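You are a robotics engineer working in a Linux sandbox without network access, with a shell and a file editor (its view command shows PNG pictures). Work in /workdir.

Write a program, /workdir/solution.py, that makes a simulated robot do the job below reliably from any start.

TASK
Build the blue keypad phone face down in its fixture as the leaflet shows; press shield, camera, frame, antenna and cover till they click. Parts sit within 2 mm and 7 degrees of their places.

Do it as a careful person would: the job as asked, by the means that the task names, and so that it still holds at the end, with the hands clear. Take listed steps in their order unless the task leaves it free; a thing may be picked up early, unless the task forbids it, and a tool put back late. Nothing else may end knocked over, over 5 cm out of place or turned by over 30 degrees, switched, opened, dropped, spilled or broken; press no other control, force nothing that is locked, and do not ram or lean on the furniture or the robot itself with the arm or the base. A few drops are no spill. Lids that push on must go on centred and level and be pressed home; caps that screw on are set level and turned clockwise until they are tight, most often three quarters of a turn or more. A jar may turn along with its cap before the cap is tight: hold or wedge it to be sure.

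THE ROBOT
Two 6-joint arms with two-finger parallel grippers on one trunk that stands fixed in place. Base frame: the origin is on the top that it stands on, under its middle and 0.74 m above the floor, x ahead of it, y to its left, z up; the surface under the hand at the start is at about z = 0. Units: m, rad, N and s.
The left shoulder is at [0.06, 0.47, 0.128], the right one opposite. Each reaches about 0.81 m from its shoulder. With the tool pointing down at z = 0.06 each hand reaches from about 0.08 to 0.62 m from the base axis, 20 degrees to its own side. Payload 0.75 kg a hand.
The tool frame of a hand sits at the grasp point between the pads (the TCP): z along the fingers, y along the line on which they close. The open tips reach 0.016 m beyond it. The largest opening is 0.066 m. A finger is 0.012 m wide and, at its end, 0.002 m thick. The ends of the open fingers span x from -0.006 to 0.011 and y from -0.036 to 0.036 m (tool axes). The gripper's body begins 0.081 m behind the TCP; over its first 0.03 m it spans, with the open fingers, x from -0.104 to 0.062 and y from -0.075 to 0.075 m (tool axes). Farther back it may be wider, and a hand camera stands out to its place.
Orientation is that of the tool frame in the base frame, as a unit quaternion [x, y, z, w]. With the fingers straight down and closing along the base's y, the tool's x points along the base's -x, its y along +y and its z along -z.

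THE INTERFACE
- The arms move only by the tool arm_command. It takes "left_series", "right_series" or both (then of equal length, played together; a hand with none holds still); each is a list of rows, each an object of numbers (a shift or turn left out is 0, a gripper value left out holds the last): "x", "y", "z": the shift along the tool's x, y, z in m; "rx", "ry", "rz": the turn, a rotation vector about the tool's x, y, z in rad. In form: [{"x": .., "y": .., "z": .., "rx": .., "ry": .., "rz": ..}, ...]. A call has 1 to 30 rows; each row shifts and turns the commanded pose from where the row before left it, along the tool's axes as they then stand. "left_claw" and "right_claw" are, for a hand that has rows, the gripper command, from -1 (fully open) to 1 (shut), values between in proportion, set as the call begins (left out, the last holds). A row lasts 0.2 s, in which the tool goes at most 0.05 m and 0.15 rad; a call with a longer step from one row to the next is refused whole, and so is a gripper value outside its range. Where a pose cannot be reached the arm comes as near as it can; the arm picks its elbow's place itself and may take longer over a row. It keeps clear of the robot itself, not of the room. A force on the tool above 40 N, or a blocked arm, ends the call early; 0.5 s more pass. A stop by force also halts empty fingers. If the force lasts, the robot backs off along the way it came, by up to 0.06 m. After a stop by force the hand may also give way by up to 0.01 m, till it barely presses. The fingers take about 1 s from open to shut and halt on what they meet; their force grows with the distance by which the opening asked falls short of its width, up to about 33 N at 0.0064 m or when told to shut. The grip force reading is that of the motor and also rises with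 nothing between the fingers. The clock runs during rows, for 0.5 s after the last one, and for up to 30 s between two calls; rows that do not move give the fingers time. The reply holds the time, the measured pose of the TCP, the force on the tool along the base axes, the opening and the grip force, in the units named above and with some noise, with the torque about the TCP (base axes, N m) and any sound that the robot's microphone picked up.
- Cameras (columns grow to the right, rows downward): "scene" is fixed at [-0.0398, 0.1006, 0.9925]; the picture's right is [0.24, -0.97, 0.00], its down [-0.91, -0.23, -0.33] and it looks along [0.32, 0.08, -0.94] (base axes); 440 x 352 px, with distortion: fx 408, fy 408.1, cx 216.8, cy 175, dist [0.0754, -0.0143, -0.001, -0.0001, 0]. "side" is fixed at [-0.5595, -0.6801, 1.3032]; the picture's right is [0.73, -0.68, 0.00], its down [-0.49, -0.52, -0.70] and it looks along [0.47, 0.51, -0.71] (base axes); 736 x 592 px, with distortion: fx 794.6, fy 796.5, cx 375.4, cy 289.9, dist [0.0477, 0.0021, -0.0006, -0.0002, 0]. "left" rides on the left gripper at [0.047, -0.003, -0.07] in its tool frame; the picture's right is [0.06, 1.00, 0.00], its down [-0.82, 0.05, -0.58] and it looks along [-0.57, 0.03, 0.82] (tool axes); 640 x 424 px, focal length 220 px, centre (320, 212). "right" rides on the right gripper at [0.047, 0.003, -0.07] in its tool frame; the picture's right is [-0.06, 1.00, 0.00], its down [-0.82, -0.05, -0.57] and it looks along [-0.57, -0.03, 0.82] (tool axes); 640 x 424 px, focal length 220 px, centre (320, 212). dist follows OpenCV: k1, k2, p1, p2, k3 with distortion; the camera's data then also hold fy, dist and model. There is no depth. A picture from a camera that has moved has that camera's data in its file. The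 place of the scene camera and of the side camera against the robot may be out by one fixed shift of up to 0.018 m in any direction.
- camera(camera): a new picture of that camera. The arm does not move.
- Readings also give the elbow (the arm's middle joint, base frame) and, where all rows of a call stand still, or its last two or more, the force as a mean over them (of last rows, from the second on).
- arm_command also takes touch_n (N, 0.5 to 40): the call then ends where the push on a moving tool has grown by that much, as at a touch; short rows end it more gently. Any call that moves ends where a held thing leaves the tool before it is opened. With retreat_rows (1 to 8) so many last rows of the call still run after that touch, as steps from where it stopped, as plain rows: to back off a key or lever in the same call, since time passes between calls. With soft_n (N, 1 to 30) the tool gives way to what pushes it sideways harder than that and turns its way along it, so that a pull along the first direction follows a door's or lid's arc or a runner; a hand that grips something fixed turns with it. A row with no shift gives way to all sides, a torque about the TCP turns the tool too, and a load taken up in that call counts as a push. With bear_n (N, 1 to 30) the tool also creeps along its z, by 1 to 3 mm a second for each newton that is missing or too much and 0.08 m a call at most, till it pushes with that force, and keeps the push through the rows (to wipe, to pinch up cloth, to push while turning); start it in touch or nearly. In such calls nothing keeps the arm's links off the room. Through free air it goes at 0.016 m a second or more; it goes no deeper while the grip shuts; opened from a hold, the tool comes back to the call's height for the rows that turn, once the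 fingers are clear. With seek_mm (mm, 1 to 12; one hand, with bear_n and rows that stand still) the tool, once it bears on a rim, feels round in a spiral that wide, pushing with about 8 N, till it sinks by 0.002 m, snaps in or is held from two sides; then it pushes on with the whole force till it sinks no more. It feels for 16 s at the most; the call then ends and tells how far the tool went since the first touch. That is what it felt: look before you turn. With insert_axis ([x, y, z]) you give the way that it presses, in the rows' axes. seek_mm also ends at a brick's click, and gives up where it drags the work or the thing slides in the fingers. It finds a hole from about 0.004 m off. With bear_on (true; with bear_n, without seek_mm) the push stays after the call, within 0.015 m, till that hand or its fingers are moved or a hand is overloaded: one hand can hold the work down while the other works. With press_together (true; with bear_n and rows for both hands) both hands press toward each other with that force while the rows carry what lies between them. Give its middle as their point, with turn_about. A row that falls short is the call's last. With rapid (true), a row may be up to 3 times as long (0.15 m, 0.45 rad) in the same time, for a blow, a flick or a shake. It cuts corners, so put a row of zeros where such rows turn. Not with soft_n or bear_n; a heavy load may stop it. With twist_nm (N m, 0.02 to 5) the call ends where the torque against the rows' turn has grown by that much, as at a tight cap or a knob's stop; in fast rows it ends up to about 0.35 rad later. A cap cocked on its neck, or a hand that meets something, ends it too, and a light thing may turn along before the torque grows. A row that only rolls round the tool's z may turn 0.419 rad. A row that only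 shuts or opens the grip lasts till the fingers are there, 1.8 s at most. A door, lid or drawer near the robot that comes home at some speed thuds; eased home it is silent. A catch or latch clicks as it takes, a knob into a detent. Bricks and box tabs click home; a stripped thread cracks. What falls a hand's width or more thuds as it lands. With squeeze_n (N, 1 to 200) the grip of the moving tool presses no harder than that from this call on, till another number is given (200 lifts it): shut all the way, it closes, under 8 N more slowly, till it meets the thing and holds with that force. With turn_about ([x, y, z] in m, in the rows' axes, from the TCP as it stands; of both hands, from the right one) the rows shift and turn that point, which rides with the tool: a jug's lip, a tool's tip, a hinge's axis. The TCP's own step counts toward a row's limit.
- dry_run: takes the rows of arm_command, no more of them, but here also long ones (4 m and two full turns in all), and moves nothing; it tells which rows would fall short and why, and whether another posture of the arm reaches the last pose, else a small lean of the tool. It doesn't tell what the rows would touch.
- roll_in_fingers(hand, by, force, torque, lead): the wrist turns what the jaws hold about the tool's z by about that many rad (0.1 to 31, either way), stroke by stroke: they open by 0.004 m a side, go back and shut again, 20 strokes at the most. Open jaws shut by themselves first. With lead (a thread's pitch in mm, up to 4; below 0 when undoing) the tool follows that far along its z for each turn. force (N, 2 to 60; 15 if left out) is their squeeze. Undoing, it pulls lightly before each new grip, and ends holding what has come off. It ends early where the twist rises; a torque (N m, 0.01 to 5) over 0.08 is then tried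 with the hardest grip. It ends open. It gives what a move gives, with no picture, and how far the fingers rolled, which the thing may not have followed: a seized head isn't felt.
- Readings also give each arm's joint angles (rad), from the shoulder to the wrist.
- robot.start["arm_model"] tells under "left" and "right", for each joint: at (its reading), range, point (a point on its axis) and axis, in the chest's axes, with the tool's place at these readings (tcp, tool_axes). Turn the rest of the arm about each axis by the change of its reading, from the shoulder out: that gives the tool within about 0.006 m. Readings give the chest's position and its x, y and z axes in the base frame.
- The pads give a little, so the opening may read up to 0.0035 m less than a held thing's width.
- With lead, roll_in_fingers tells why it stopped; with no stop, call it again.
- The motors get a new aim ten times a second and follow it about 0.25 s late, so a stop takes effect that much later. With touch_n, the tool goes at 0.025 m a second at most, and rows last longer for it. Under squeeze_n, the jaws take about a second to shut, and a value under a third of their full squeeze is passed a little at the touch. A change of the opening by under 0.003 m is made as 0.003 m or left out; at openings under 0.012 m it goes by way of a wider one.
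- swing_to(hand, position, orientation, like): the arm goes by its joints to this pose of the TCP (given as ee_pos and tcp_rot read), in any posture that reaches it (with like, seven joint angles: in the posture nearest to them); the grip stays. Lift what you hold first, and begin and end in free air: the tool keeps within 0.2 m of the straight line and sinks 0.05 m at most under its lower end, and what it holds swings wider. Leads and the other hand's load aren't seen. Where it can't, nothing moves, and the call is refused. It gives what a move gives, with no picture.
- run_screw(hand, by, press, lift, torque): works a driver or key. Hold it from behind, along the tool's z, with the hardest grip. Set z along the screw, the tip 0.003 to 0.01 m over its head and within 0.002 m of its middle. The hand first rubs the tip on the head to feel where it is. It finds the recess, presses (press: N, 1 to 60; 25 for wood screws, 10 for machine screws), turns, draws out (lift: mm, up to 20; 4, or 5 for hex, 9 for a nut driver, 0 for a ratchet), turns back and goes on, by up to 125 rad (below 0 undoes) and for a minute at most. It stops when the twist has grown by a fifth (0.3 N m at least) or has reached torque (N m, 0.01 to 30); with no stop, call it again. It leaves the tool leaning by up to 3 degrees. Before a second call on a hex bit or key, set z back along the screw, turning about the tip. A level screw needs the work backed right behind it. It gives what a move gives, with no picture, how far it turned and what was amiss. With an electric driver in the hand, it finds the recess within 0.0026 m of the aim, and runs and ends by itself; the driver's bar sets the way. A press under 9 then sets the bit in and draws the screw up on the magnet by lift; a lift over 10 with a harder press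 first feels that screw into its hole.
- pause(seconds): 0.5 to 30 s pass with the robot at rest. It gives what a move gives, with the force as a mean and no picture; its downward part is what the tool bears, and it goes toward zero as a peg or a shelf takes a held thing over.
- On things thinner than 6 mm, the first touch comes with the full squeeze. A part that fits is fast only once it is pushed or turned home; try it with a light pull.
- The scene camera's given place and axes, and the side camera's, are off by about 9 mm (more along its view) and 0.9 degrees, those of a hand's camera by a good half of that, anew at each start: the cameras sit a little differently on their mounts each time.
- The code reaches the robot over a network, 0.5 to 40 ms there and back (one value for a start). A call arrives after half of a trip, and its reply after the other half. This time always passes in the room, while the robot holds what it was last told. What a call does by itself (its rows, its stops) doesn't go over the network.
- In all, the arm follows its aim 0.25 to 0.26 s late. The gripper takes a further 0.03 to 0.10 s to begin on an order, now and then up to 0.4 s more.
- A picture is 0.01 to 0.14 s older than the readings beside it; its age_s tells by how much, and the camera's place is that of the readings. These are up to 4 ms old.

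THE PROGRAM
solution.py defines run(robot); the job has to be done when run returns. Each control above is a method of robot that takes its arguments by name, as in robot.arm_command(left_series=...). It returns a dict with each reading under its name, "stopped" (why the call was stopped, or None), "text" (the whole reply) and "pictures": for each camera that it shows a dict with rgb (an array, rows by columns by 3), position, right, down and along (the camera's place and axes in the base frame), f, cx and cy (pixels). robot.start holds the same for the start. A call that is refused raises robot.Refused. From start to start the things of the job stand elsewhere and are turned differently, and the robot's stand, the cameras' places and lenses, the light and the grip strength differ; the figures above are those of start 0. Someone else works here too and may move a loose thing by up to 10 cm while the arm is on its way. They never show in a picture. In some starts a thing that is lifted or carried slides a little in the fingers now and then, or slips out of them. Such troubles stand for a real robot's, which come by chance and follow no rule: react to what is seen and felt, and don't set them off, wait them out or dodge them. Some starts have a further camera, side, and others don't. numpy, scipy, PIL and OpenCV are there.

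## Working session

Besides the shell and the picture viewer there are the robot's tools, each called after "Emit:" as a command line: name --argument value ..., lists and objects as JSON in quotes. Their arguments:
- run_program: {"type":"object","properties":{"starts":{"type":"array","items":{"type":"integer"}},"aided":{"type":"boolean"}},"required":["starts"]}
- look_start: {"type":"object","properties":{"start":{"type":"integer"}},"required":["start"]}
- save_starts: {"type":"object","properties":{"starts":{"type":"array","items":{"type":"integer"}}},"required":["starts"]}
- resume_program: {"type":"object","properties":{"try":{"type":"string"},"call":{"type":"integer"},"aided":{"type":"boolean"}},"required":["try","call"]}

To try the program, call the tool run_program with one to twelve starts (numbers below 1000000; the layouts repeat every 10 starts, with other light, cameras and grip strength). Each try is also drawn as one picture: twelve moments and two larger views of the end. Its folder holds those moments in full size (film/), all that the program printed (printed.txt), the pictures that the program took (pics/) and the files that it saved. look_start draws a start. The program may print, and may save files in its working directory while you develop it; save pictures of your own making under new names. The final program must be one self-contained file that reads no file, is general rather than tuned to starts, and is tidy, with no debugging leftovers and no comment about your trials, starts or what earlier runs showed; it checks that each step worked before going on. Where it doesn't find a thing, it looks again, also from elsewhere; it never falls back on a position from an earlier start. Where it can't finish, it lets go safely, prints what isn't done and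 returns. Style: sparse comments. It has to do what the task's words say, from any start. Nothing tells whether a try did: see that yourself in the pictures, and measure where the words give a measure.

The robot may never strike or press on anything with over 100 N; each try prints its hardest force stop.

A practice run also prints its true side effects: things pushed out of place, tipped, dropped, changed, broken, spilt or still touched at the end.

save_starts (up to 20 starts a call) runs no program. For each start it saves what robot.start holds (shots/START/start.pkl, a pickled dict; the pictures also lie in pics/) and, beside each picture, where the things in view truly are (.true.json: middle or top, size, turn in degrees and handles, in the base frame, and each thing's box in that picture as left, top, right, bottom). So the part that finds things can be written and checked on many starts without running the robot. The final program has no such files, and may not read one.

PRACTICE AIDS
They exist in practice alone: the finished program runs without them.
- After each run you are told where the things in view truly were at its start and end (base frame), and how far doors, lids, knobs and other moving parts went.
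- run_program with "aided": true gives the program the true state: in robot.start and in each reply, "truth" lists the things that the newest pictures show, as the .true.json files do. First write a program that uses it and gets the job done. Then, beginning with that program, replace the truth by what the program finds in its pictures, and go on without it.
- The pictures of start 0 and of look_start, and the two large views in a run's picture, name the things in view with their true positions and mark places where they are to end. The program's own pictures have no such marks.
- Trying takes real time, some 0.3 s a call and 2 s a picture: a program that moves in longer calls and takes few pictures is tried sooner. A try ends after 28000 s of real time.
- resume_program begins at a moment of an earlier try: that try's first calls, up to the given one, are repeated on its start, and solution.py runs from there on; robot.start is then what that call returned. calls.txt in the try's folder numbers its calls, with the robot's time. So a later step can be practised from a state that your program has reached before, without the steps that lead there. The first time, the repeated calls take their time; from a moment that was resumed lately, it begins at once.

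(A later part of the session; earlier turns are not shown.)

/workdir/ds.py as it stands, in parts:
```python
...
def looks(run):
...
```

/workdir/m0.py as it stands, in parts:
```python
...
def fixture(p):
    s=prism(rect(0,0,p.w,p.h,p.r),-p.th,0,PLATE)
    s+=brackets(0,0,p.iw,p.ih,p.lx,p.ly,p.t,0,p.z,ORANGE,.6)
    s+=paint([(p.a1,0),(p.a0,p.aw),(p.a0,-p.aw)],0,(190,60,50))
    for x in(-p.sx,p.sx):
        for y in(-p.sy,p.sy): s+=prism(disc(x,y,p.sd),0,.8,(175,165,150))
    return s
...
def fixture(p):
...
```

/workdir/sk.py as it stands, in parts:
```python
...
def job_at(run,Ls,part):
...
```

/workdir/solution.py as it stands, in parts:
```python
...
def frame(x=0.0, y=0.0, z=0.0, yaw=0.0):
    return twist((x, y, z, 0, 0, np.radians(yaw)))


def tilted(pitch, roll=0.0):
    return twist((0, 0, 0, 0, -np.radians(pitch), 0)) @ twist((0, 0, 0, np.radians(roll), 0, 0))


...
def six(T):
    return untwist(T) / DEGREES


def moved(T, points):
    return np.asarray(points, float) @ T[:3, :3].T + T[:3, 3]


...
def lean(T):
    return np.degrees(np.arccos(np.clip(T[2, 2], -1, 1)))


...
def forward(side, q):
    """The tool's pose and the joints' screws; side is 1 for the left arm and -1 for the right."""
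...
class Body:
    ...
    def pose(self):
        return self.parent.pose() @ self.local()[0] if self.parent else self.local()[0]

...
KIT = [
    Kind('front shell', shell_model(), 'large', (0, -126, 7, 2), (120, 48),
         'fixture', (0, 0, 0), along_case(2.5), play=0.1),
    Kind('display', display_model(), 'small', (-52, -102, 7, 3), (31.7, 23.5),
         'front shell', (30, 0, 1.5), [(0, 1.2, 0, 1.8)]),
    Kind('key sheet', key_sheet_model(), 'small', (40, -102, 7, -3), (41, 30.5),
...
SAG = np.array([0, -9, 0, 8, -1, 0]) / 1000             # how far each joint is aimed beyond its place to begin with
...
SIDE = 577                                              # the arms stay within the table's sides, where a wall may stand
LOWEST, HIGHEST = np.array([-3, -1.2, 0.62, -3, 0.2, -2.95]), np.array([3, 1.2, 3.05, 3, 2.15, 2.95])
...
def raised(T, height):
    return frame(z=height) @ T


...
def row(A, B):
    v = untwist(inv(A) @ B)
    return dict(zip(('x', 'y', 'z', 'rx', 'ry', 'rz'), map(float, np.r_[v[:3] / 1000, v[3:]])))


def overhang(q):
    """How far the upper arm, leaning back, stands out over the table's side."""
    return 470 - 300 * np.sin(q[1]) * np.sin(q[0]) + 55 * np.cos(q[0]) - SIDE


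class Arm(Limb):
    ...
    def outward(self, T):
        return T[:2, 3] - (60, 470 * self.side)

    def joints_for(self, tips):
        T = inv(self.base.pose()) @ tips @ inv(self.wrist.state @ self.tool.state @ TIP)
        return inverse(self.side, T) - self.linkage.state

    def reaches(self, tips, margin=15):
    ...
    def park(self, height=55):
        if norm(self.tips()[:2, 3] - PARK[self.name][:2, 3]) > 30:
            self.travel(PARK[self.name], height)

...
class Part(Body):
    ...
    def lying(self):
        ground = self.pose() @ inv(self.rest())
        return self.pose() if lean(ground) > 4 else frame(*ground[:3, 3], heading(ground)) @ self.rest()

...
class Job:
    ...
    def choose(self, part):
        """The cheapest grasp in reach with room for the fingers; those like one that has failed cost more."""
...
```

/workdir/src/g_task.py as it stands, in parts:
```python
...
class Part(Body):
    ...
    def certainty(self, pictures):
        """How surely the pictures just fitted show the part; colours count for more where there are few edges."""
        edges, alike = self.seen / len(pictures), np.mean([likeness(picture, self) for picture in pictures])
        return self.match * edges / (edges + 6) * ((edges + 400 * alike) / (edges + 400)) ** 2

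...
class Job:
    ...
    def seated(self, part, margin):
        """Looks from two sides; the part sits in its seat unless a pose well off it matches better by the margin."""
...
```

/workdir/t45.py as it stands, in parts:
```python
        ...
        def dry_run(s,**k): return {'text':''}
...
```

View /workdir/v/a.png

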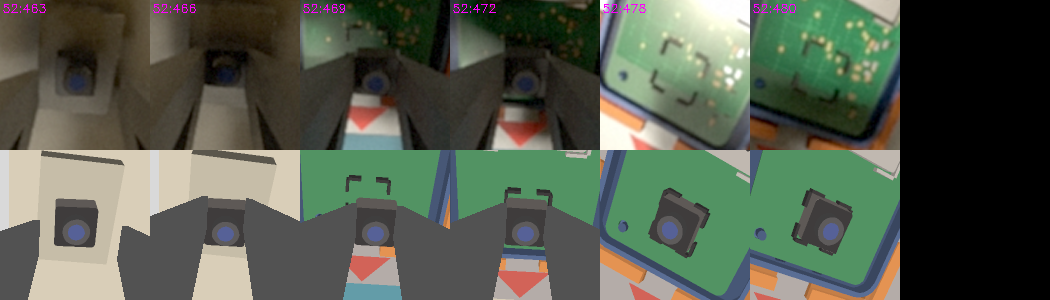

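```bash
cd /workdir; cat > t87.py <<'EOF'
"empty sockets against full ones in the seated test"
from sk import *
import collections
PREV={'display':'front shell','key sheet':'display','microphone':'key sheet','earpiece':'display','camera':'shield','torch':'inner frame','motor':'torch','ringer':'motor','battery':'ringer','antenna':'battery','shield':'main board'}
R=collections.defaultdict(list)
for run in sys.argv[1:]:
    D=looks(run);first={};cur=None
    for l in open(f'/workdir/runs/{run}/dev.txt'):
        w=l.split()
        if not w: continue
        if w[0]=='SEATED':
            nm=re.findall(r"'([^']*)'",l)[-1];cur=None if nm in first else first.setdefault(nm,[int(w[1]),0])
        elif w[0].isupper() and w[0].isalpha(): cur=None
        elif cur and w[0]=='look': cur[1]=int(w[1])
    for part,prev in PREV.items():
        for kind,src in(('empty',prev),('full',part)):
            a,b=first[src];Ls=[D[n] for n in range(a,b+1) if n in D]
            if len(Ls)<2: continue
            job,pics=job_at(run,Ls[-2:],part);p=job.parts[part];job.covered.discard(p);job.side_views=lambda *a:pics
            if kind=='empty' and part in('torch',): 
                h=job.parts['inner frame']
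            try: ok=job.seated(p,-.05)
            except Mishap: ok='M'
            R[part,kind].append((p.match,p.certainty(pics),ok))
for k,v in R.items(): print('%-10s %-5s'%k,' '.join('%.0f/%.0f%s'%(100*m,100*c,{True:'+',False:'-','M':''}[o]) for m,c,o in v))
EOF
time python -W ignore t87.py 032_start41 032_start43 032_start46 032_start47 032_start48 032_start49 033_start50 033_start52 033_start54 033_start55 033_start160 033_start261 033_start364 033_start465 033_start572 033_start677 033_start783 033_start899
```

```text
display    empty 26/4 31/4 27/5 22/3 28/5 25/4 29/4 25/5 31/5 33/6 29/5 26/5 31/5 27/5 23/3 32/4 27/5 30/5
display    full  70/54+ 85/70+ 72/60+ 86/69+ 73/58+ 74/55+ 75/62+ 80/56+ 85/74+ 86/70+ 75/47+ 78/62+ 85/67+ 83/67+ 78/63+ 84/73+ 85/71+ 73/59+
key sheet  empty 32/13 40/14 35/15 39/13 39/17 38/14 38/15 40/15 49/24- 44/17- 42/15- 39/14 58/31- 39/15 62/36- 37/13 37/14 36/15
key sheet  full  83/58+ 92/66+ 86/63+ 90/64+ 86/62+ 84/59+ 90/64+ 79/51+ 94/71+ 93/67+ 77/53+ 90/63+ 90/65+ 92/64+ 85/62+ 92/68+ 91/65+ 87/63+
microphone empty 32/0 36/0 32/0 37/0 8/0 31/0 33/0 35/1 13/0 14/0 32/0 34/0 30/0 11/0 33/0 13/0 9/0 38/0
microphone full  65/39+ 65/42+ 66/40+ 64/41+ 61/36+ 64/40+ 62/38+ 60/36+ 62/42+ 67/40+ 72/50+ 67/47+ 64/44+ 62/38+ 63/46+ 66/43+ 66/43+ 68/44+
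earpiece   empty 33/1 34/1 33/1 31/1 33/1 32/1 31/0 34/1 40/1 35/1 36/1 34/1 32/1 36/1 37/1 34/0 37/2 33/1
earpiece   full  57/27+ 62/33+ 61/29+ 60/34+ 61/30+ 62/34+ 58/29+ 67/37+ 65/40+ 61/32+ 62/28+ 65/36+ 63/36+ 63/33+ 58/38- 69/32+ 70/40+ 61/31+
camera     empty 31/2 37/4 37/3 36/4 40/4 38/4 37/4 36/3 42/3 30/3 36/3 37/5 40/3 38/3 36/5 45/3 36/3 36/2
camera     full  54/32+ 64/42+ 61/36+ 69/47+ 58/36+ 64/41+ 63/39+ 39/4 65/44+ 62/41+ 64/44+ 61/41+ 61/43+ 64/41+ 64/41+ 61/36+ 67/46+ 61/39+
torch      empty 33/3 44/5 38/6 31/3 39/5 40/3 39/2 36/6 36/4 39/6 43/5 37/3 42/4 44/7 38/4 41/1 40/6 30/4
torch      full  74/57+ 83/69+ 77/60+ 82/66+ 80/64+ 84/68+ 83/67+ 84/64+ 85/71+ 84/68+ 81/59+ 82/69+ 80/67+ 85/70+ 79/67+ 82/65+ 83/70+ 82/67+
motor      empty 44/3 44/5 36/2 44/6 43/2 36/4 43/5 52/3 36/5 42/3 42/4 40/5 40/5 38/2 35/4 40/7 37/2 46/3
motor      full  76/61+ 89/74+ 79/64+ 86/72+ 83/68+ 83/70+ 86/71+ 84/66+ 87/72+ 89/71+ 89/74+ 85/70+ 89/74+ 89/71+ 88/73+ 86/69+ 83/65+ 81/66+
ringer     empty 32/19 35/20 34/18 32/19 37/22 34/20 39/23 36/19 27/15 38/21 36/18 38/24 37/20 40/21 37/22 33/17 33/20 35/21
ringer     full  76/42+ 85/56+ 78/44+ 86/50+ 79/47+ 85/54+ 82/47+ 87/44+ 86/56+ 83/49+ 87/48+ 85/53+ 86/47+ 83/46+ 83/48+ 85/49+ 89/56+ 80/45+
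battery    empty 41/20 76/48- 42/23- 66/40- 67/36- 37/22 78/45- 71/47- 39/23 71/46- 47/29- 74/40- 43/27- 57/35- 41/25 71/38- 39/26 41/25
battery    full  79/41+ 88/55+ 82/47+ 86/55+ 85/49+ 85/50+ 83/49+ 83/48+ 88/58+ 85/54+ 87/50+ 89/54+ 89/57+ 86/51+ 87/55+ 83/52+ 84/57+ 84/50+
antenna    empty 12/4 13/3 11/5 10/2 11/4 10/3 11/2 11/4 10/2 14/5 14/4 11/3 12/3 12/5 11/2 13/1 11/4 10/4
antenna    full  69/57+ 77/69+ 67/58+ 74/66+ 69/59+ 74/63+ 71/61+ 72/60+ 71/63+ 74/66+ 78/68+ 72/62+ 77/64+ 73/64+ 76/62+ 71/60+ 77/70+ 70/61+
shield     empty 37/8 40/9 36/8 38/8 40/9 43/9 41/8 31/7 37/7 40/9 40/8 34/7 38/8 39/9 32/7 37/7 36/9 40/9
shield     full  80/45+ 89/50+ 80/49+ 88/50+ 80/50+ 84/50+ 84/48+ 89/49+ 87/45+ 89/52+ 86/49+ 88/53+ 84/49+ 87/50+ 86/51+ 83/44+ 89/52+ 81/50+
real	5m56.448s
user	11m11.378s
sys	0m2.960s
```

```bash
cd /workdir; cat > x7.py <<'EOF'
def run(robot):
    job=Job(robot);job.left.park();job.right.park()
    job.fixture.state=frame(310,170,7.5,-90)
    L,S=job.boards['large'],job.boards['small']
    def probe(names):
        out=[]
        for n in names:
            p=job.parts[n]
            try:
                g=job.choose(p);v=six(g.pose);T=p.lying()@g.pose
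                s='%s%.0f/%.0f'%(g.arm.name[0],v[0],lean(g.pose))+('' if g.arm.reaches(T) else '?')
                if not g.arm.reaches(g.holder.pose()@g.seat@g.pose,6): s+='END!'
            except Trouble: s='NONE!'
            out.append(s)
        return ' '.join(out)
    S.state=frame(300,-80,6,-90)
    for x,y,yaw in product((325,340,360),(345,400,450),(-68,-90,-108)):
        L.state=frame(x,y,6,yaw);print('L',x,y,yaw,probe([k.name for k in KIT if k.board=='large']))
    L.state=frame(350,390,6,-90)
    for x,y,yaw in product((205,280,355),(-25,-115),(-55,-90,-122)):
        S.state=frame(x,y,6,yaw);print('S',x,y,yaw,probe([k.name for k in KIT if k.board=='small']))
EOF
cat src/*.py x7.py > solution.py; python - <<'EOF'
import re
s=open('/workdir/runs/033_start50/dev.txt').read()
print(re.findall(r'discover.*',s))
EOF
```

```text
['discover 3 True [316.9  165.67   7.24   0.     0.01 -87.72]', 'discover 20 True [345.84 367.83   5.69  -0.07   0.03 -75.98]', 'discover 23 True [209.74 -47.06   5.92   0.     0.   -90.72]']
```

Emit:
run_program --starts '[0]' --aided true

```text
start 0: the program ran to its end; ended at 61 s after 936 calls; force stops 0; side effects: none; picture: runs/034_start0/film.png
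truly, at the start (base frame, m): front shell middle [0.216, 0.339, 0.018], turned -75.0 degrees; green main board middle [0.298, 0.358, 0.015], turned -79.0 degrees; display module middle [0.109, 0.008, 0.015], turned -88.0 degrees; key sheet middle [0.108, -0.084, 0.016], turned -94.0 degrees; earpiece middle [0.178, 0.021, 0.015], turned -91.0 degrees; microphone middle [0.177, -0.023, 0.015], turned -91.0 degrees; ringer speaker middle [0.238, 0.016, 0.016], turned -91.0 degrees; vibration motor middle [0.237, -0.04, 0.016], turned -91.0 degrees; torch lamp middle [0.236, -0.09, 0.016], turned -91.0 degrees; white battery middle [0.306, -0.073, 0.016], turned -88.0 degrees; shield can middle [0.176, -0.073, 0.015], turned -87.0 degrees; camera module middle [0.175, -0.121, 0.018], turned -91.0 degrees; inner frame middle [0.38, 0.377, 0.011], turned -76.0 degrees; antenna block middle [0.308, 0.015, 0.016], turned -94.0 degrees; back cover middle [0.462, 0.396, 0.011], turned -78.0 degrees; parts board middle [0.211, -0.045, 0.007], turned -91.0 degrees
truly, at the end (base frame, m): front shell middle [0.216, 0.339, 0.018], turned -75.0 degrees; green main board middle [0.298, 0.358, 0.015], turned -79.0 degrees; display module middle [0.109, 0.008, 0.015], turned -88.0 degrees; key sheet middle [0.108, -0.084, 0.016], turned -94.0 degrees; earpiece middle [0.178, 0.021, 0.015], turned -91.0 degrees; microphone middle [0.177, -0.023, 0.015], turned -91.0 degrees; ringer speaker middle [0.238, 0.016, 0.016], turned -91.0 degrees; vibration motor middle [0.237, -0.04, 0.016], turned -91.0 degrees; torch lamp middle [0.236, -0.09, 0.016], turned -91.0 degrees; white battery middle [0.306, -0.073, 0.016], turned -88.0 degrees; shield can middle [0.176, -0.073, 0.015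], turned -87.0 degrees; camera module middle [0.175, -0.121, 0.018], turned -91.0 degrees; inner frame middle [0.38, 0.377, 0.011], turned -76.0 degrees; antenna block middle [0.308, 0.015, 0.016], turned -94.0 degrees; back cover middle [0.462, 0.396, 0.011], turned -78.0 degrees; parts board middle [0.339, 0.368, 0.007], turned -77.0 degrees
truly, parts that move: brown mailer left wall top turns from 90 (shut) to 0 (open) degrees: 0 at the start, 0 to 0 on the way, 0 at the end
L 325 345 -68 l0/0 l8/0 l0/0 l0/0
L 325 345 -90 l0/0 l8/0 l0/0 l0/0
L 325 345 -108 l35/24 l8/0END! l0/0END! l0/0
L 325 400 -68 l0/0 l8/0 l0/0 l0/0
L 325 400 -90 l35/12 l8/0END! l0/0END! l0/0
L 325 400 -108 NONE! l8/0END! l0/0END! l0/0
L 325 450 -68 l35/0 l8/0 l0/0END! l35/0
L 325 450 -90 NONE! l8/0END! l0/0END! l0/0
L 325 450 -108 NONE! l8/0END! l0/0END! l0/0
L 340 345 -68 l0/0 l8/0 l0/0 l0/0
L 340 345 -90 l0/0 l8/0 l0/0 l0/0
L 340 345 -108 l35/0 l8/0 l0/0 l0/0
L 340 400 -68 l0/0 l8/0 l0/0 l0/0
L 340 400 -90 l35/0 l8/0END! l0/0END! l0/0
L 340 400 -108 NONE! l8/0END! l0/0END! l0/0
L 340 450 -68 l18/0 l8/0 l0/0 l35/0
L 340 450 -90 NONE! l8/0END! l0/0END! l0/0
L 340 450 -108 NONE! l8/0END! l0/0END! l0/0
L 360 345 -68 l0/0 l8/0 l0/0 l0/0
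L 360 345 -90 l0/0 l8/0 l0/0 l0/0
L 360 345 -108 l0/0 l8/0 l0/0 l0/0
L 360 400 -68 l0/0 l8/0 l0/0 l0/0
L 360 400 -90 l18/0 l8/0 l0/0 l0/0
L 360 400 -108 l0/0 l8/0 l0/0 l0/0
L 360 450 -68 l0/0 l8/0 l0/0 l35/0
L 360 450 -90 l35/12 l8/0 l0/0 l0/0
L 360 450 -108 l18/0? l8/0END! l0/0END! l0/0
S 205 -25 -55 l0/0 r0/0 l2/0END! l-2/0 l0/0 r0/0 l0/0 l0/0 l0/0 l0/0 l0/0
S 205 -25 -90 l0/0 l0/0 l2/0END! l-2/0 l0/0 r0/0 l0/0 l0/0 l0/0 l0/0 l0/0
S 205 -25 -122 l0/0 l0/0 l2/0END! l-2/0 l0/0 l0/0 l0/0 l0/0 l0/0 r0/0 l0/0
S 205 -115 -55 l0/14 r0/0 r0/0 l-2/0 r0/0 r0/0 r0/0 r0/0 l0/0 r0/0 l0/0
S 205 -115 -90 l0/0 r0/0 r0/0 l-2/0 r0/0 r0/0 r0/0 r0/0 l0/0 r0/0 r0/0
S 205 -115 -122 l0/0 l0/0 l2/0END! l-2/0 r0/0 r0/0 r0/0 r0/0 r0/0 r0/0 r0/0
S 280 -25 -55 l0/0 r0/0 l2/0END! l-2/0 r0/0 r0/0 r0/0 l0/0 l0/0 l0/0 l0/0
S 280 -25 -90 l0/0 l0/0 l2/0END! l-2/0 l0/0 r0/0 r0/0 l0/0 l0/0 r0/0 l0/0
S 280 -25 -122 l0/0 l0/0 l2/0END! l-2/0 l0/0 l0/0 r0/0 l0/0 l0/0 r0/0 r0/0
S 280 -115 -55 l0/14 r0/0 r0/0 l-2/0 r0/0 r0/0 r0/0 r0/0 l0/0 r0/0 l0/0
S 280 -115 -90 l0/0 r0/0 r0/0 l-2/0 r0/0 r0/0 r0/0 r0/0 r0/0 r0/0 r0/0
S 280 -115 -122 l0/0 l0/0 r0/0 l-2/0 r0/0 r0/0 r0/0 r0/0 r0/0 r0/0 r0/0
S 355 -25 -55 l0/0 r0/0 l2/0END! l-2/0 r0/0 r0/0 r0/0 l0/0 l0/0 l0/14 l0/0
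S 355 -25 -90 l0/0 l0/0 l2/0END! l-2/0 r0/0 r0/0 r0/0 r0/0 l0/0 r0/0 l0/7
S 355 -25 -122 l0/0 l0/0 l2/0END! l-2/0 l0/0 r0/0END! r0/0END! r0/0END! l0/0 r0/0END! r0/14
S 355 -115 -55 l0/21 r0/0 r0/0 r0/0 r0/0 r0/0 r0/0 r0/0 r0/0 r0/0 r0/0
S 355 -115 -90 l0/0 r0/0 r0/0 r0/0 r0/0 r0/0 r0/0 r0/0 r0/0 r0/0 r0/0
S 355 -115 -122 l0/0 r0/0 r0/0 r0/0 r0/0 r0/0 r0/0 r0/0 r0/0 r0/0 r0/0
```

```bash
cd /workdir; grep -h -m1 "choose" runs/03[23]_start{43,46,47,49,52,572,677,783,899}/dev.txt 2>/dev/null; grep -h -m2 "fall short" runs/033_start52/dev.txt | cut -c1-400
cat > x8.py <<'EOF'
import re
def run(robot):
    job=Job(robot);job.left.park();a=job.left
    def margin(tips):
        if not all(((LOWEST<q)&(q<HIGHEST)).all() for q in map(a.joints_for,(tips,raised(tips,25)))): return ' lim'
        if overhang(a.joints_for(tips))>0 or abs(moved(tips,(0,0,145))[1])+100>SIDE: return ' wal'
        u=a.outward(tips);u=u/norm(u)
        out,near=(forward(1,a.joints_for(frame(*u*s)@tips)+SAG)[0] for s in (55,-30))
        t=robot.dry_run(left_series=[row(a.command,out),row(out,near)])['text']
        m=re.findall(r'row (\d)\D+?([\d.]+) m',t)
        if 'fall short' not in t: return ' >27'
        if not getattr(a,'shown',0): a.shown=1;print([l for l in t.splitlines() if 'short' in l])
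        if not m or m[0][0]=='1': return '   ?'
        return '%4.0f'%(30-1000*float(m[0][1]))
    for x0,y0,yaw in((220,439,-106),(214,450,-88)):
        P=frame(x0,y0,13,yaw);print('shell',x0,y0,yaw)
        for flip,roll in product((0,180),(0,5)):
            for x in(0,35,50):
                r=min((roll,-roll),key=lambda r:-norm(a.outward(P@frame(x,0,2.5,flip)@tilted(0,r)@frame(z=100))))
                print('flip',flip,'roll',r,'x',x,' '.join(margin(P@frame(x,0,2.5,flip)@tilted(p,r)) for p in(-24,-12,0,14,21,30)))
EOF
cat src/*.py x8.py > solution.py
```

```text
  choose left [35.    0.    3.33  0.   12.    0.  ] 56.0 66.0 0.8316467632710374
  choose left [35.    0.    3.33  0.   12.    0.  ] 56.0 66.0 0.8316467632710374
  choose left [35.    0.    3.33  0.   12.    0.  ] 56.0 66.0 0.8316467632710374
  choose left [35.    0.    4.13  0.   24.    0.  ] 56.0 66.0 1.6269465723032008
  choose left [ 0.    0.    2.99  0.   -7.    0.  ] 56.0 66.0 0.4874773736205899
  choose left [35.    0.    4.13  0.   24.    0.  ] 56.0 66.0 1.6269465723032008
  choose left [35.    0.    3.33  0.   12.    0.  ] 56.0 66.0 0.8316467632710374
  choose left [35.    0.    4.13  0.   24.    0.  ] 56.0 66.0 1.6269465723032008
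  choose left [35.    0.    4.13  0.   24.    0.  ] 56.0 66.0 1.6269465723032008
  ! 40 None ["left hand would fall short: row 2 (row 2: the arm would meet the robot's body; short by 0.013 m and 0.0 rad; no clear posture reaches the last pose from here; it does with the tool turned by [0.017, 0.262, 0.0] rad about the base axes)"]
  ! 41 None ["left hand would fall short: row 2 (row 2: the arm would meet the robot's body; short by 0.013 m and 0.0 rad; no clear posture reaches the last pose from here; it does with the tool turned by [0.017, 0.262, 0.0] rad about the base axes)"]
```

Emit:
run_program --starts '[0]' --aided true

```text
start 0: the program ran to its end; ended at 4 s after 127 calls; force stops 0; side effects: none; picture: runs/035_start0/film.png
truly, at the start (base frame, m): front shell middle [0.216, 0.339, 0.018], turned -75.0 degrees; green main board middle [0.298, 0.358, 0.015], turned -79.0 degrees; display module middle [0.109, 0.008, 0.015], turned -88.0 degrees; key sheet middle [0.108, -0.084, 0.016], turned -94.0 degrees; earpiece middle [0.178, 0.021, 0.015], turned -91.0 degrees; microphone middle [0.177, -0.023, 0.015], turned -91.0 degrees; ringer speaker middle [0.238, 0.016, 0.016], turned -91.0 degrees; vibration motor middle [0.237, -0.04, 0.016], turned -91.0 degrees; torch lamp middle [0.236, -0.09, 0.016], turned -91.0 degrees; white battery middle [0.306, -0.073, 0.016], turned -88.0 degrees; shield can middle [0.176, -0.073, 0.015], turned -87.0 degrees; camera module middle [0.175, -0.121, 0.018], turned -91.0 degrees; inner frame middle [0.38, 0.377, 0.011], turned -76.0 degrees; antenna block middle [0.308, 0.015, 0.016], turned -94.0 degrees; back cover middle [0.462, 0.396, 0.011], turned -78.0 degrees; parts board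 middle [0.211, -0.045, 0.007], turned -91.0 degrees
truly, at the end (base frame, m): front shell middle [0.216, 0.339, 0.018], turned -75.0 degrees; green main board middle [0.298, 0.358, 0.015], turned -79.0 degrees; display module middle [0.109, 0.008, 0.015], turned -88.0 degrees; key sheet middle [0.108, -0.084, 0.016], turned -94.0 degrees; earpiece middle [0.178, 0.021, 0.015], turned -91.0 degrees; microphone middle [0.177, -0.023, 0.015], turned -91.0 degrees; ringer speaker middle [0.238, 0.016, 0.016], turned -91.0 degrees; vibration motor middle [0.237, -0.04, 0.016], turned -91.0 degrees; torch lamp middle [0.236, -0.09, 0.016], turned -91.0 degrees; white battery middle [0.306, -0.073, 0.016], turned -88.0 degrees; shield can middle [0.176, -0.073, 0.015], turned -87.0 degrees; camera module middle [0.175, -0.121, 0.018], turned -91.0 degrees; inner frame middle [0.38, 0.377, 0.011], turned -76.0 degrees; antenna block middle [0.308, 0.015, 0.016], turned -94.0 degrees; back cover middle [0.462, 0.396, 0.011], turned -78.0 degrees; parts board middle [0.339, 0.368, 0.007], turned -77.0 degrees
shell 220 439 -106
["left hand would fall short: row 2 (row 2: the arm would meet the robot's body; short by 0.041 m and 0.0 rad; no clear posture reaches the last pose from here)"]
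flip 0 roll 0 x 0  -11   -9   -8   -5  wal  wal
flip 0 roll 0 x 35   -9   -9   -9   -6   -8   -8
flip 0 roll 0 x 50   -5   -8   -9   -9   -9   -9
flip 0 roll -5 x 0   -4   -2   -2    0  wal  wal
flip 0 roll -5 x 35   -3   -4   -4   -2   -2   -1
flip 0 roll -5 x 50    2   -3   -4   -3   -1   -3
flip 180 roll 0 x 0  wal   -2   -6   -8   -8   -8
flip 180 roll 0 x 35   -5   -6   -7   -7   -6   -5
flip 180 roll 0 x 50   -5   -7   -7   -7   -4   -1
flip 180 roll 5 x 0  wal    4    0   -1    0    0
flip 180 roll 5 x 35    0    0    0   -1    0    0
flip 180 roll 5 x 50    0    0   -1    0    3    5
shell 214 450 -88
flip 0 roll 0 x 0  -12  -12  -10  wal  wal  wal
flip 0 roll 0 x 35   -1   -6  -10  -13  -13  wal
flip 0 roll 0 x 50    9    1   -6  -11  -11  -13
flip 0 roll -5 x 0   -6   -6   -4  wal  wal  wal
flip 0 roll -5 x 35    6    1   -4   -5   -5  wal
flip 0 roll -5 x 50   15    7    0   -5   -5   -6
flip 180 roll 0 x 0  wal  wal  -11  -11  -11  -10
flip 180 roll 0 x 35  -11  -11  -10   -6   -3    1
flip 180 roll 0 x 50  -13  -11   -7   -1    3   10
flip 180 roll 5 x 0  wal  wal   -5   -5   -5   -5
flip 180 roll 5 x 35   -4   -4   -5   -1    2    7
flip 180 roll 5 x 50   -5   -4   -1    6   10   15
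```

```bash
cd /workdir && cat mk.sh && ls src && wc -l src/* && diff -r src /tmp/src_032 && echo same
```

```text
#!/bin/sh
cd /workdir; if [ -n "$1" ]; then cat src/*.py z_dev.py $1 > solution.py; else cat src/*.py > solution.py; fi; python -c "import ast;ast.parse(open('solution.py').read())"; wc -l solution.py
a_geometry.py
b_world.py
c_shapes.py
d_models.py
e_vision.py
f_arm.py
g_task.py
   86 src/a_geometry.py
  114 src/b_world.py
   75 src/c_shapes.py
  203 src/d_models.py
  300 src/e_vision.py
  204 src/f_arm.py
  556 src/g_task.py
 1538 total
diff -r src/a_geometry.py /tmp/src_032/a_geometry.py
9d8
< from numpy.lib.stride_tricks import sliding_window_view
49a49,52
> 
> 
> def wrapped(angle, period=360):
>     return (angle + period / 2) % period - period / 2
diff -r src/b_world.py /tmp/src_032/b_world.py
20c20
<         """Runs the trial on each option from the same knowledge, keeps the best outcome and gives its score."""
---
>         """Runs the trial on each option from the same knowledge, keeps the outcome that scores best and gives its score."""
diff -r src/d_models.py /tmp/src_032/d_models.py
13,16c13,16
<     for sx, sy in product((-0.5, 0.5), repeat=2):
<         for outline in (rect(x + sx * (w - long_x), y + sy * (h + thick + inset), long_x, thick - inset),
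<                         rect(x + sx * (w + thick + inset), y + sy * (h - long_y), thick - inset, long_y)):
<             out += prism(outline, z0, z1, colour, side=side)
---
>     for sx in (-1, 1):
>         for sy in (-1, 1):
>             out += prism(rect(x + sx * (w - long_x) / 2, y + sy * (h + thick + inset) / 2, long_x, thick - inset), z0, z1, colour, side=side)
>             out += prism(rect(x + sx * (w + thick + inset) / 2, y + sy * (h - long_y) / 2, thick - inset, long_y), z0, z1, colour, side=side)
21,22c21
<     out = prism(rect(0, 0, 182, 90.8, 6), -6, 0, PLATE, shiny=True)
<     out += paint([(89.9, 0), (77, 11), (77, -11)], 0, (190, 60, 50))
---
>     out = prism(rect(0, 0, 182, 90.8, 6), -6, 0, PLATE, shiny=True) + paint([(89.9, 0), (77, 11), (77, -11)], 0, (190, 60, 50))
33,34c32,33
<     out = prism(CASE, 0, 1.5, np.multiply(BLUE, 0.7), [rect(-26, 0, 51, 41)], 0.7)
<     out += prism(CASE, 1.5, 7.1, BLUE, [CAVITY]) + paint(rect(30, 0, 40, 32), 1.5, (95, 100, 95))
---
>     out = prism(CASE, 0, 1.5, np.multiply(BLUE, 0.7), [rect(-26, 0, 51, 41)], 0.7) + prism(CASE, 1.5, 7.1, BLUE, [CAVITY])
>     out += paint(rect(30, 0, 40, 32), 1.5, (95, 100, 95))
48,49c47
<     out += brackets(16, 0, 27.6, 31.6, 6, 6, 0.8, 1, 3.3, STEEL, 0.6)
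<     return out + brackets(49, 0, 13, 13, 4, 4, 0.8, 1, 3.7, BLACK, 0.6)
---
>     return out + brackets(16, 0, 27.6, 31.6, 6, 6, 0.8, 1, 3.3, STEEL, 0.6) + brackets(49, 0, 13, 13, 4, 4, 0.8, 1, 3.7, BLACK, 0.6)
81,82c79
<     out = prism(rect(0, 0, 55, 45, 2), 1.8, 5.5, WHITE, side=0.7, shiny=True)
<     out += paint(disc(19.7, 0, 10.9), 5.5, (115, 112, 112))
---
>     out = prism(rect(0, 0, 55, 45, 2), 1.8, 5.5, WHITE, side=0.7, shiny=True) + paint(disc(19.7, 0, 10.9), 5.5, (115, 112, 112))
100,101c97
<     out = prism(rect(0, 0, 12, 12, 0.8), 0, 6.7, (100, 93, 88), side=0.55, shiny=True)
<     out += paint(rect(0, 0, 12, 12, 0.8), 6.7, BLACK, True)
---
>     out = prism(rect(0, 0, 12, 12, 0.8), 0, 6.7, (100, 93, 88), side=0.55, shiny=True) + paint(rect(0, 0, 12, 12, 0.8), 6.7, BLACK, True)
159,191c155,179
<     Kind('front shell', shell_model(), 'large', (0, -126, 7, 2), (120, 48),
<          'fixture', (0, 0, 0), along_case(2.5), play=0.1),
<     Kind('display', display_model(), 'small', (-52, -102, 7, 3), (31.7, 23.5),
<          'front shell', (30, 0, 1.5), [(0, 1.2, 0, 1.8)]),
<     Kind('key sheet', key_sheet_model(), 'small', (40, -102, 7, -3), (41, 30.5),
<          'front shell', (-26, 0, -0.2), [(0, 2.6, 90, 3.7), (0, 3.2, 0, 7.6)]),
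<     Kind('microphone', padded_model(7, 12, (65, 135, 65)), 'small', (-22, -34, 7, 0), (5.9, 8.8),
<          'front shell', (-59.8, 0, 1.5), [(2.2, 1.8, 0, 5.5)], turns=2),
<     Kind('earpiece', padded_model(8, 16, (60, 57, 58)), 'small', (-66, -34, 7, 0), (6.7, 10.8),
<          'front shell', (58.9, 0, 1.5), [(-2.2, 1.8, 0, 5.5)], turns=2),
<     Kind('main board', main_board_model(), 'large', (0, -42, 7, -2), (100, 26.5),
<          'front shell', (0, 0, 6), [(8.5, -1.2, 0, 7.2), (-17, 1.3, 0, 0)], play=0.6, centred=(49, 0, 0),
<          hides=('display', 'key sheet', 'microphone', 'earpiece')),
<     Kind('shield', shield_model(), 'small', (28, -34, 7, 4), (17.6, 19.6),
<          'main board', (16, 0, 1.1), [(0, 0.9, 0, 1)], turns=2, press=[(0, 0)]),
<     Kind('camera', camera_model(), 'small', (76, -34, 7, 0), (10, 10),
<          'main board', (49, 0, 1.1), [(0, 3, 0, 3.7)], turns=4, press=[(0, 0)]),
<     Kind('inner frame', inner_frame_model(), 'large', (0, 42, 0, 1), None,
<          'front shell', (0, 0, 6.3), along_case(2.8), press=[(0, 0), (-40, 0), (36, 2)],
<          hides=('main board', 'shield')),
<     Kind('torch', torch_model(), 'small', (44, 26, 7, 0), (7, 9),
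<          'inner frame', (58, 16, 6.8), [(0, 2.5, 0, 8.5)], turns=2),
<     Kind('motor', motor_model(), 'small', (-6, 26, 7, 0), (8, 8),
<          'inner frame', (29, 14, 6.8), [(0, 2.4, 0, 9.4)], turns=0),
<     Kind('ringer', ringer_model(), 'small', (-62, 26, 7, 0), (12.8, 12.8),
<          'inner frame', (29, -12.5, 6.8), [(0, 2.6, 0, 9.4)], turns=0),
<     Kind('battery', battery_model(), 'small', (26, 96, 7, 3), (43, 27.5),
<          'inner frame', (-17, 0, 6.8), [(0, 2.2, 0, 6.8)]),
<     Kind('antenna', antenna_model(), 'small', (-62, 96, 7, -3), (9, 31),
<          'inner frame', (-56.5, 0, 6.8), [(0, 2.5, 0, 9.1)], turns=2, press=[(0, 0)]),
<     Kind('back cover', cover_model(), 'large', (0, 126, 0, -1), None,
<          'inner frame', (0, 0, 7.2), along_case(3), press=[(0, 0), (-40, 0), (36, 0)],
<          hides=('torch', 'motor', 'ringer', 'battery', 'antenna')),
---
>     Kind('front shell', shell_model(), 'large', (0, -126, 7, 2), (120, 48), 'fixture', (0, 0, 0), along_case(2.5), play=0.1),
>     Kind('display', display_model(), 'small', (-52, -102, 7, 3), (31.7, 23.5), 'front shell', (30, 0, 1.5), [(0, 1.2, 0, 1.8)]),
>     Kind('key sheet', key_sheet_model(), 'small', (40, -102, 7, -3), (41, 30.5), 'front shell', (-26, 0, -0.2),
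>          [(0, 2.6, 90, 3.7), (0, 3.2, 0, 7.6)]),
>     Kind('microphone', padded_model(7, 12, (65, 135, 65)), 'small', (-22, -34, 7, 0), (5.9, 8.8), 'front shell',
>          (-59.8, 0, 1.5), [(2.2, 1.8, 0, 5.5)], 2),
>     Kind('earpiece', padded_model(8, 16, (60, 57, 58)), 'small', (-66, -34, 7, 0), (6.7, 10.8), 'front shell',
>          (58.9, 0, 1.5), [(-2.2, 1.8, 0, 5.5)], 2),
>     Kind('main board', main_board_model(), 'large', (0, -42, 7, -2), (100, 26.5), 'front shell', (0, 0, 6),
>          [(8.5, -1.2, 0, 7.2), (-17, 1.3, 0, 0)], hides=('display', 'key sheet', 'microphone', 'earpiece'),
>          play=0.6, centred=(49, 0, 0)),
>     Kind('shield', shield_model(), 'small', (28, -34, 7, 4), (17.6, 19.6), 'main board', (16, 0, 1.1), [(0, 0.9, 0, 1)], 2,
>          [(0, 0)]),
>     Kind('camera', camera_model(), 'small', (76, -34, 7, 0), (10, 10), 'main board', (49, 0, 1.1), [(0, 3, 0, 3.7)], 4,
>          [(0, 0)]),
>     Kind('inner frame', inner_frame_model(), 'large', (0, 42, 0, 1), None, 'front shell', (0, 0, 6.3), along_case(2.8), 1,
>          [(0, 0), (-40, 0), (36, 2)], ('main board', 'shield')),
>     Kind('torch', torch_model(), 'small', (44, 26, 7, 0), (7, 9), 'inner frame', (58, 16, 6.8), [(0, 2.5, 0, 8.5)], 2),
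>     Kind('motor', motor_model(), 'small', (-6, 26, 7, 0), (8, 8), 'inner frame', (29, 14, 6.8), [(0, 2.4, 0, 9.4)], 0),
>     Kind('ringer', ringer_model(), 'small', (-62, 26, 7, 0), (12.8, 12.8), 'inner frame', (29, -12.5, 6.8), [(0, 2.6, 0, 9.4)], 0),
>     Kind('battery', battery_model(), 'small', (26, 96, 7, 3), (43, 27.5), 'inner frame', (-17, 0, 6.8), [(0, 2.2, 0, 6.8)]),
>     Kind('antenna', antenna_model(), 'small', (-62, 96, 7, -3), (9, 31), 'inner frame', (-56.5, 0, 6.8), [(0, 2.5, 0, 9.1)], 2,
>          [(0, 0)]),
>     Kind('back cover', cover_model(), 'large', (0, 126, 0, -1), None, 'inner frame', (0, 0, 7.2), along_case(3), 1,
>          [(0, 0), (-40, 0), (36, 0)], ('torch', 'motor', 'ringer', 'battery', 'antenna')),
diff -r src/e_vision.py /tmp/src_032/e_vision.py
7,10d6
< def square(size):
<     return np.ones((size, size), np.uint8)
< 
< 
49,50c45
<         inside = (points[:, 2] > 30) & (pixels > 0).all(1) & (pixels < self.size).all(1)
<         return inside.any() and points[:, 2].min() > 10
---
>         return ((points[:, 2] > 30) & (pixels > 0).all(1) & (pixels < self.size).all(1)).any() and points[:, 2].min() > 10
67,68c62
<         faces = shape.faces(inv(T)[:3, 3], up, low, high)
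<         jobs += [(level + near, bodies.index(body), *layer) for near, *layer in faces]
---
>         jobs += [(level + near, bodies.index(body), *layer) for near, *layer in shape.faces(inv(T)[:3, 3], up, low, high)]
108c102
<     both, energy = (sliding_window_view(a, 2 * half + 1, axis=1) for a in (real, (real ** 2).sum(2)))
---
>     both, energy = (np.lib.stride_tricks.sliding_window_view(a, 2 * half + 1, axis=1) for a in (real, (real ** 2).sum(2)))
126c120
<     free = cv2.dilate(picture.fingers(), square(7))[corner[1]:corner[1] + h, corner[0]:corner[0] + w] == 0
---
>     free = cv2.dilate(picture.fingers(), np.ones((7, 7), np.uint8))[corner[1]:corner[1] + h, corner[0]:corner[0] + w] == 0
134c128
<     front = cv2.dilate(owner, square(3))[v, u]
---
>     front = cv2.dilate(owner, np.ones((3, 3), np.uint8))[v, u]
137c131
<     shiny = cv2.dilate(np.uint8(layers[:, 2])[owner], square(3))[v, u] > 0
---
>     shiny = cv2.dilate(np.uint8(layers[:, 2])[owner], np.ones((3, 3), np.uint8))[v, u] > 0
152,153c146
<         for a, b, shares in ((1, 0, (0.03, 0.8, 30)), (1, 2, (0.5, 0.5, 1)),
<                              (2, 3, (0.15, 0.85, 5)), (3, 4, (0.05, 0.8, 30))):
---
>         for a, b, shares in ((1, 0, (0.03, 0.8, 30)), (1, 2, (0.5, 0.5, 1)), (2, 3, (0.15, 0.85, 5)), (3, 4, (0.05, 0.8, 30))):
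181,182c174
<             slack += [np.eye(3) * 0.07 ** 2 + np.outer(back[:3, 3], back[:3, 3]) * share ** 2,
<                       np.diag(np.square([2, 2, 1])) * share ** 2]
---
>             slack += [np.eye(3) * 0.07 ** 2 + np.outer(back[:3, 3], back[:3, 3]) * share ** 2, np.diag(np.square([2, 2, 1])) * share ** 2]
214c206
<     inside = cv2.erode(np.uint8(owner > 0), square(3)) > picture.fingers()[window]
---
>     inside = cv2.erode(np.uint8(owner > 0), np.ones((3, 3), np.uint8)) > picture.fingers()[window]
253,255c245,246
<     shown, explained = (cv2.remap(mask, grid, None, cv2.INTER_NEAREST)
<                         for mask in (1 - picture.fingers(), picture.explained))
<     shown = np.float32(cv2.erode(shown, square(5)) > explained)
---
>     shown, explained = (cv2.remap(mask, grid, None, cv2.INTER_NEAREST) for mask in (1 - picture.fingers(), picture.explained))
>     shown = np.float32(cv2.erode(shown, np.ones((5, 5), np.uint8)) > explained)
260c251
<         model, inside = contours(plan), cv2.dilate(np.float32((plan != MAT).any(2)), square(3))
---
>         model, inside = contours(plan), cv2.dilate(np.float32((plan != MAT).any(2)), np.ones((3, 3), np.uint8))
262,263c253
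<         both, expected, present = (cv2.matchTemplate(*pair, cv2.TM_CCORR)
<                                    for pair in ((seen, model), (shown, weight), (energy, inside)))
---
>         both, expected, present = (cv2.matchTemplate(*pair, cv2.TM_CCORR) for pair in ((seen, model), (shown, weight), (energy, inside)))
265c255
<         v, u = np.nonzero((score == cv2.dilate(score, square(7))) & (score > 0.5 * score.max()))
---
>         v, u = np.nonzero((score == cv2.dilate(score, np.ones((7, 7), np.uint8))) & (score > 0.5 * score.max()))
269,270c259
<         if len(kept) < count and all(np.hypot(c[1] - k[1], c[2] - k[2]) > 5 / scale or abs(c[3] - k[3]) > 40
<                                      for k in kept):
---
>         if len(kept) < count and all(np.hypot(c[1] - k[1], c[2] - k[2]) > 5 / scale or abs(c[3] - k[3]) > 40 for k in kept):
285,286c274
<         mount = inv(self.reading) @ camera_pose(start['pictures'][name])
<         self.camera = Body(world, self.tool, mount, (4, 4, 4, 0.6, 0.6, 0.6))
---
>         self.camera = Body(world, self.tool, inv(self.reading) @ camera_pose(start['pictures'][name]), (4, 4, 4, 0.6, 0.6, 0.6))
diff -r src/f_arm.py /tmp/src_032/f_arm.py
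73,74c73
<         out, near = (forward(self.side, self.joints_for(frame(*away * step / norm(away)) @ tips) + SAG)[0]
<                      for step in (55, -margin))
---
>         out, near = (forward(self.side, self.joints_for(frame(*away * step / norm(away)) @ tips) + SAG)[0] for step in (55, -margin))
129,130c128,129
<             A, B = (forward(self.side, q)[0] for q in (path[-1], end))
<             path += map(self.bowed, between(A, B, step, min(0.02 + step / 200, 0.11)))
---
>             line = between(forward(self.side, path[-1])[0], forward(self.side, end)[0], step, min(0.02 + step / 200, 0.11))
>             path += map(self.bowed, line)
175c174
<         """Comes down onto goal(), correcting the aim and looking from low above it; False if the tips are blocked."""
---
>         """Comes down onto goal() in steps that correct the aim, with a look from low above it; False if the tips are blocked."""
diff -r src/g_task.py /tmp/src_032/g_task.py
24,27d23
< def similar(A, B):
<     return norm((A - B)[:3, 3]) < 12 and norm((A - B)[:3, 2]) < 0.1 and abs(A[:3, 1] @ B[:3, 1]) > 0.9
< 
< 
96,97c92
<         kind = part.kind
<         return self.parts.get(kind.holder, self.fixture), raised(frame(*kind.seat), PROUD * bool(kind.press))
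---
>         return self.parts.get(part.kind.holder, self.fixture), raised(frame(*part.kind.seat), PROUD * bool(part.kind.press))
140,142c135,136
<             tilts = sorted(product(range(-36, 40, 9), repeat=2), key=lambda t: np.hypot(t[0] - pitch, t[1] - roll))
<             options = ((arm, viewpoint(point, turn - 70 * arm.side, distance, *tilt))
<                        for tilt, arm in product(tilts[:40], arms))
---
>             tilts = sorted(product(range(-36, 40, 9), repeat=2), key=lambda tilt: np.hypot(tilt[0] - pitch, tilt[1] - roll))
>             options = ((arm, viewpoint(point, turn - 70 * arm.side, distance, *tilt)) for tilt in tilts[:40] for arm in arms)
162,164c156,157
<         options = [option for error in errors
<                    for option in candidates(picture, frame(*middle, level + error), shape, 190, 180, 2)]
<         options.sort(key=lambda option: -option[0])
---
>         options = sorted((c for error in errors for c in candidates(picture, frame(*middle, level + error), shape, 190, 180, 2)),
>                          key=lambda c: -c[0])
190,191c183
<         views = [(0, 210, 0, 0, 66), (45, 170, 12, 0, 66), (25, 140, -20, 18, 45),
<                  (-45, 150, -15, -5, 25), (-25, 135, 18, -18, 66)]
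---
>         views = [(0, 210, 0, 0, 66), (45, 170, 12, 0, 66), (25, 140, -20, 18, 45), (-45, 150, -15, -5, 25), (-25, 135, 18, -18, 66)]
212,213c204
<         top, bottom = (sum(picture.redness(fixture, (x, 0, 0)) for picture in pictures) for x in (81, -81))
<         if top < bottom:                                # the red arrow marks the phone's top
---
>         if sum(picture.redness(fixture, (81, 0, 0)) - picture.redness(fixture, (-81, 0, 0)) for picture in pictures) < 0:
224,225c215
<         points += [moved(self.boards[name].pose(), np.mgrid[-w:w, -h:h, :1].reshape(3, -1).T / 2)
<                    for name, (w, h) in BOARDS.items()]
---
>         points += [moved(self.boards[name].pose(), np.mgrid[-w:w, -h:h, :1].reshape(3, -1).T / 2) for name, (w, h) in BOARDS.items()]
229c219
<         heights = cv2.morphologyEx(heights, cv2.MORPH_CLOSE, square(3))
---
>         heights = cv2.morphologyEx(heights, cv2.MORPH_CLOSE, np.ones((3, 3), np.uint8))
244c234
<         picture.explained = cv2.dilate(picture.matched, square(4))
---
>         picture.explained = cv2.dilate(picture.matched, np.ones((4, 4), np.uint8))
320,322c310,311
<             level, ends = frame(x * direct, 0, height, yaw), (lying, holder.pose() @ seat)
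<             pose = min((level @ frame(z=rise, yaw=flip) @ tilted(pitch) for flip in (0, 180)),
<                        key=lambda pose: max(abs(arm.joints_for(end @ pose)[5]) for end in ends))
---
>             pose = min((frame(x * direct, 0, height + rise, yaw + flip) @ tilted(pitch) for flip in (0, 180)),
>                        key=lambda pose: max(abs(arm.joints_for(end @ pose)[5]) for end in (lying, holder.pose() @ seat)))
324c313
<             yield cost, Grasp(arm, pose, part.width_at(level), 0, holder, seat, floor + rise if direct else 0)
---
>             yield cost, Grasp(arm, pose, part.width_at(frame(x * direct, 0, height, yaw)), 0, holder, seat, floor + rise if direct else 0)
344,345c333
<             strain = sum(norm(arm.joints_for(place @ pose)[3:] - (0, 1.3, 0))
<                          for place in (part.lying(), board.pose() @ seat))
---
>             strain = sum(norm(arm.joints_for(place @ pose)[3:] - (0, 1.3, 0)) for place in (part.lying(), board.pose() @ seat))
350c338
<         """The cheapest grasp in reach with room for the fingers; those like one that has failed cost more."""
---
>         """The cheapest grasp that an arm can reach with room for its fingers; one like a grasp that has failed costs more."""
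354c342,343
<             cost += 0.6 * sum(similar(tips, old) for old in part.failed) ** 2
---
>             cost += sum(norm((tips - old)[:3, 3]) < 12 and norm((tips - old)[:3, 2]) < 0.1 and abs(tips[:3, 1] @ old[:3, 1]) > 0.9
>                         for old in part.failed) ** 2 * 0.6
359,360c348
<                 fitted = replace(grasp, pose=frame(*lift * up) @ grasp.pose, opening=opening)
<                 options.append((cost + 2 / spare + 4 * max(depth - 0.3, 0), fitted))
---
>                 options.append((cost + 2 / spare + 4 * max(depth - 0.3, 0), replace(grasp, pose=frame(*lift * up) @ grasp.pose, opening=opening)))
376,377c364
<         self.world.best(trial, [(0, 0.1, 0.1, 0.2, 0, NARROW), (2.8, 0.25, 1, 2, 0.25, NARROW),
<                                 (0, 1.5, 1.5, 2.5, 1, WIDE)])
---
>         self.world.best(trial, [(0, 0.1, 0.1, 0.2, 0, NARROW), (2.8, 0.25, 1, 2, 0.25, NARROW), (0, 1.5, 1.5, 2.5, 1, WIDE)])
485,486c472
<             beside = np.abs(inv(part.pose()) @ other.pose())[:2, 3] > part.half[:2] + other.shape.radius
<             if beside.any() and not other.kind.press:
---
>             if not other.kind.press and (np.abs(inv(part.pose()) @ other.pose())[:2, 3] > part.half[:2] + other.shape.radius).any():
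```

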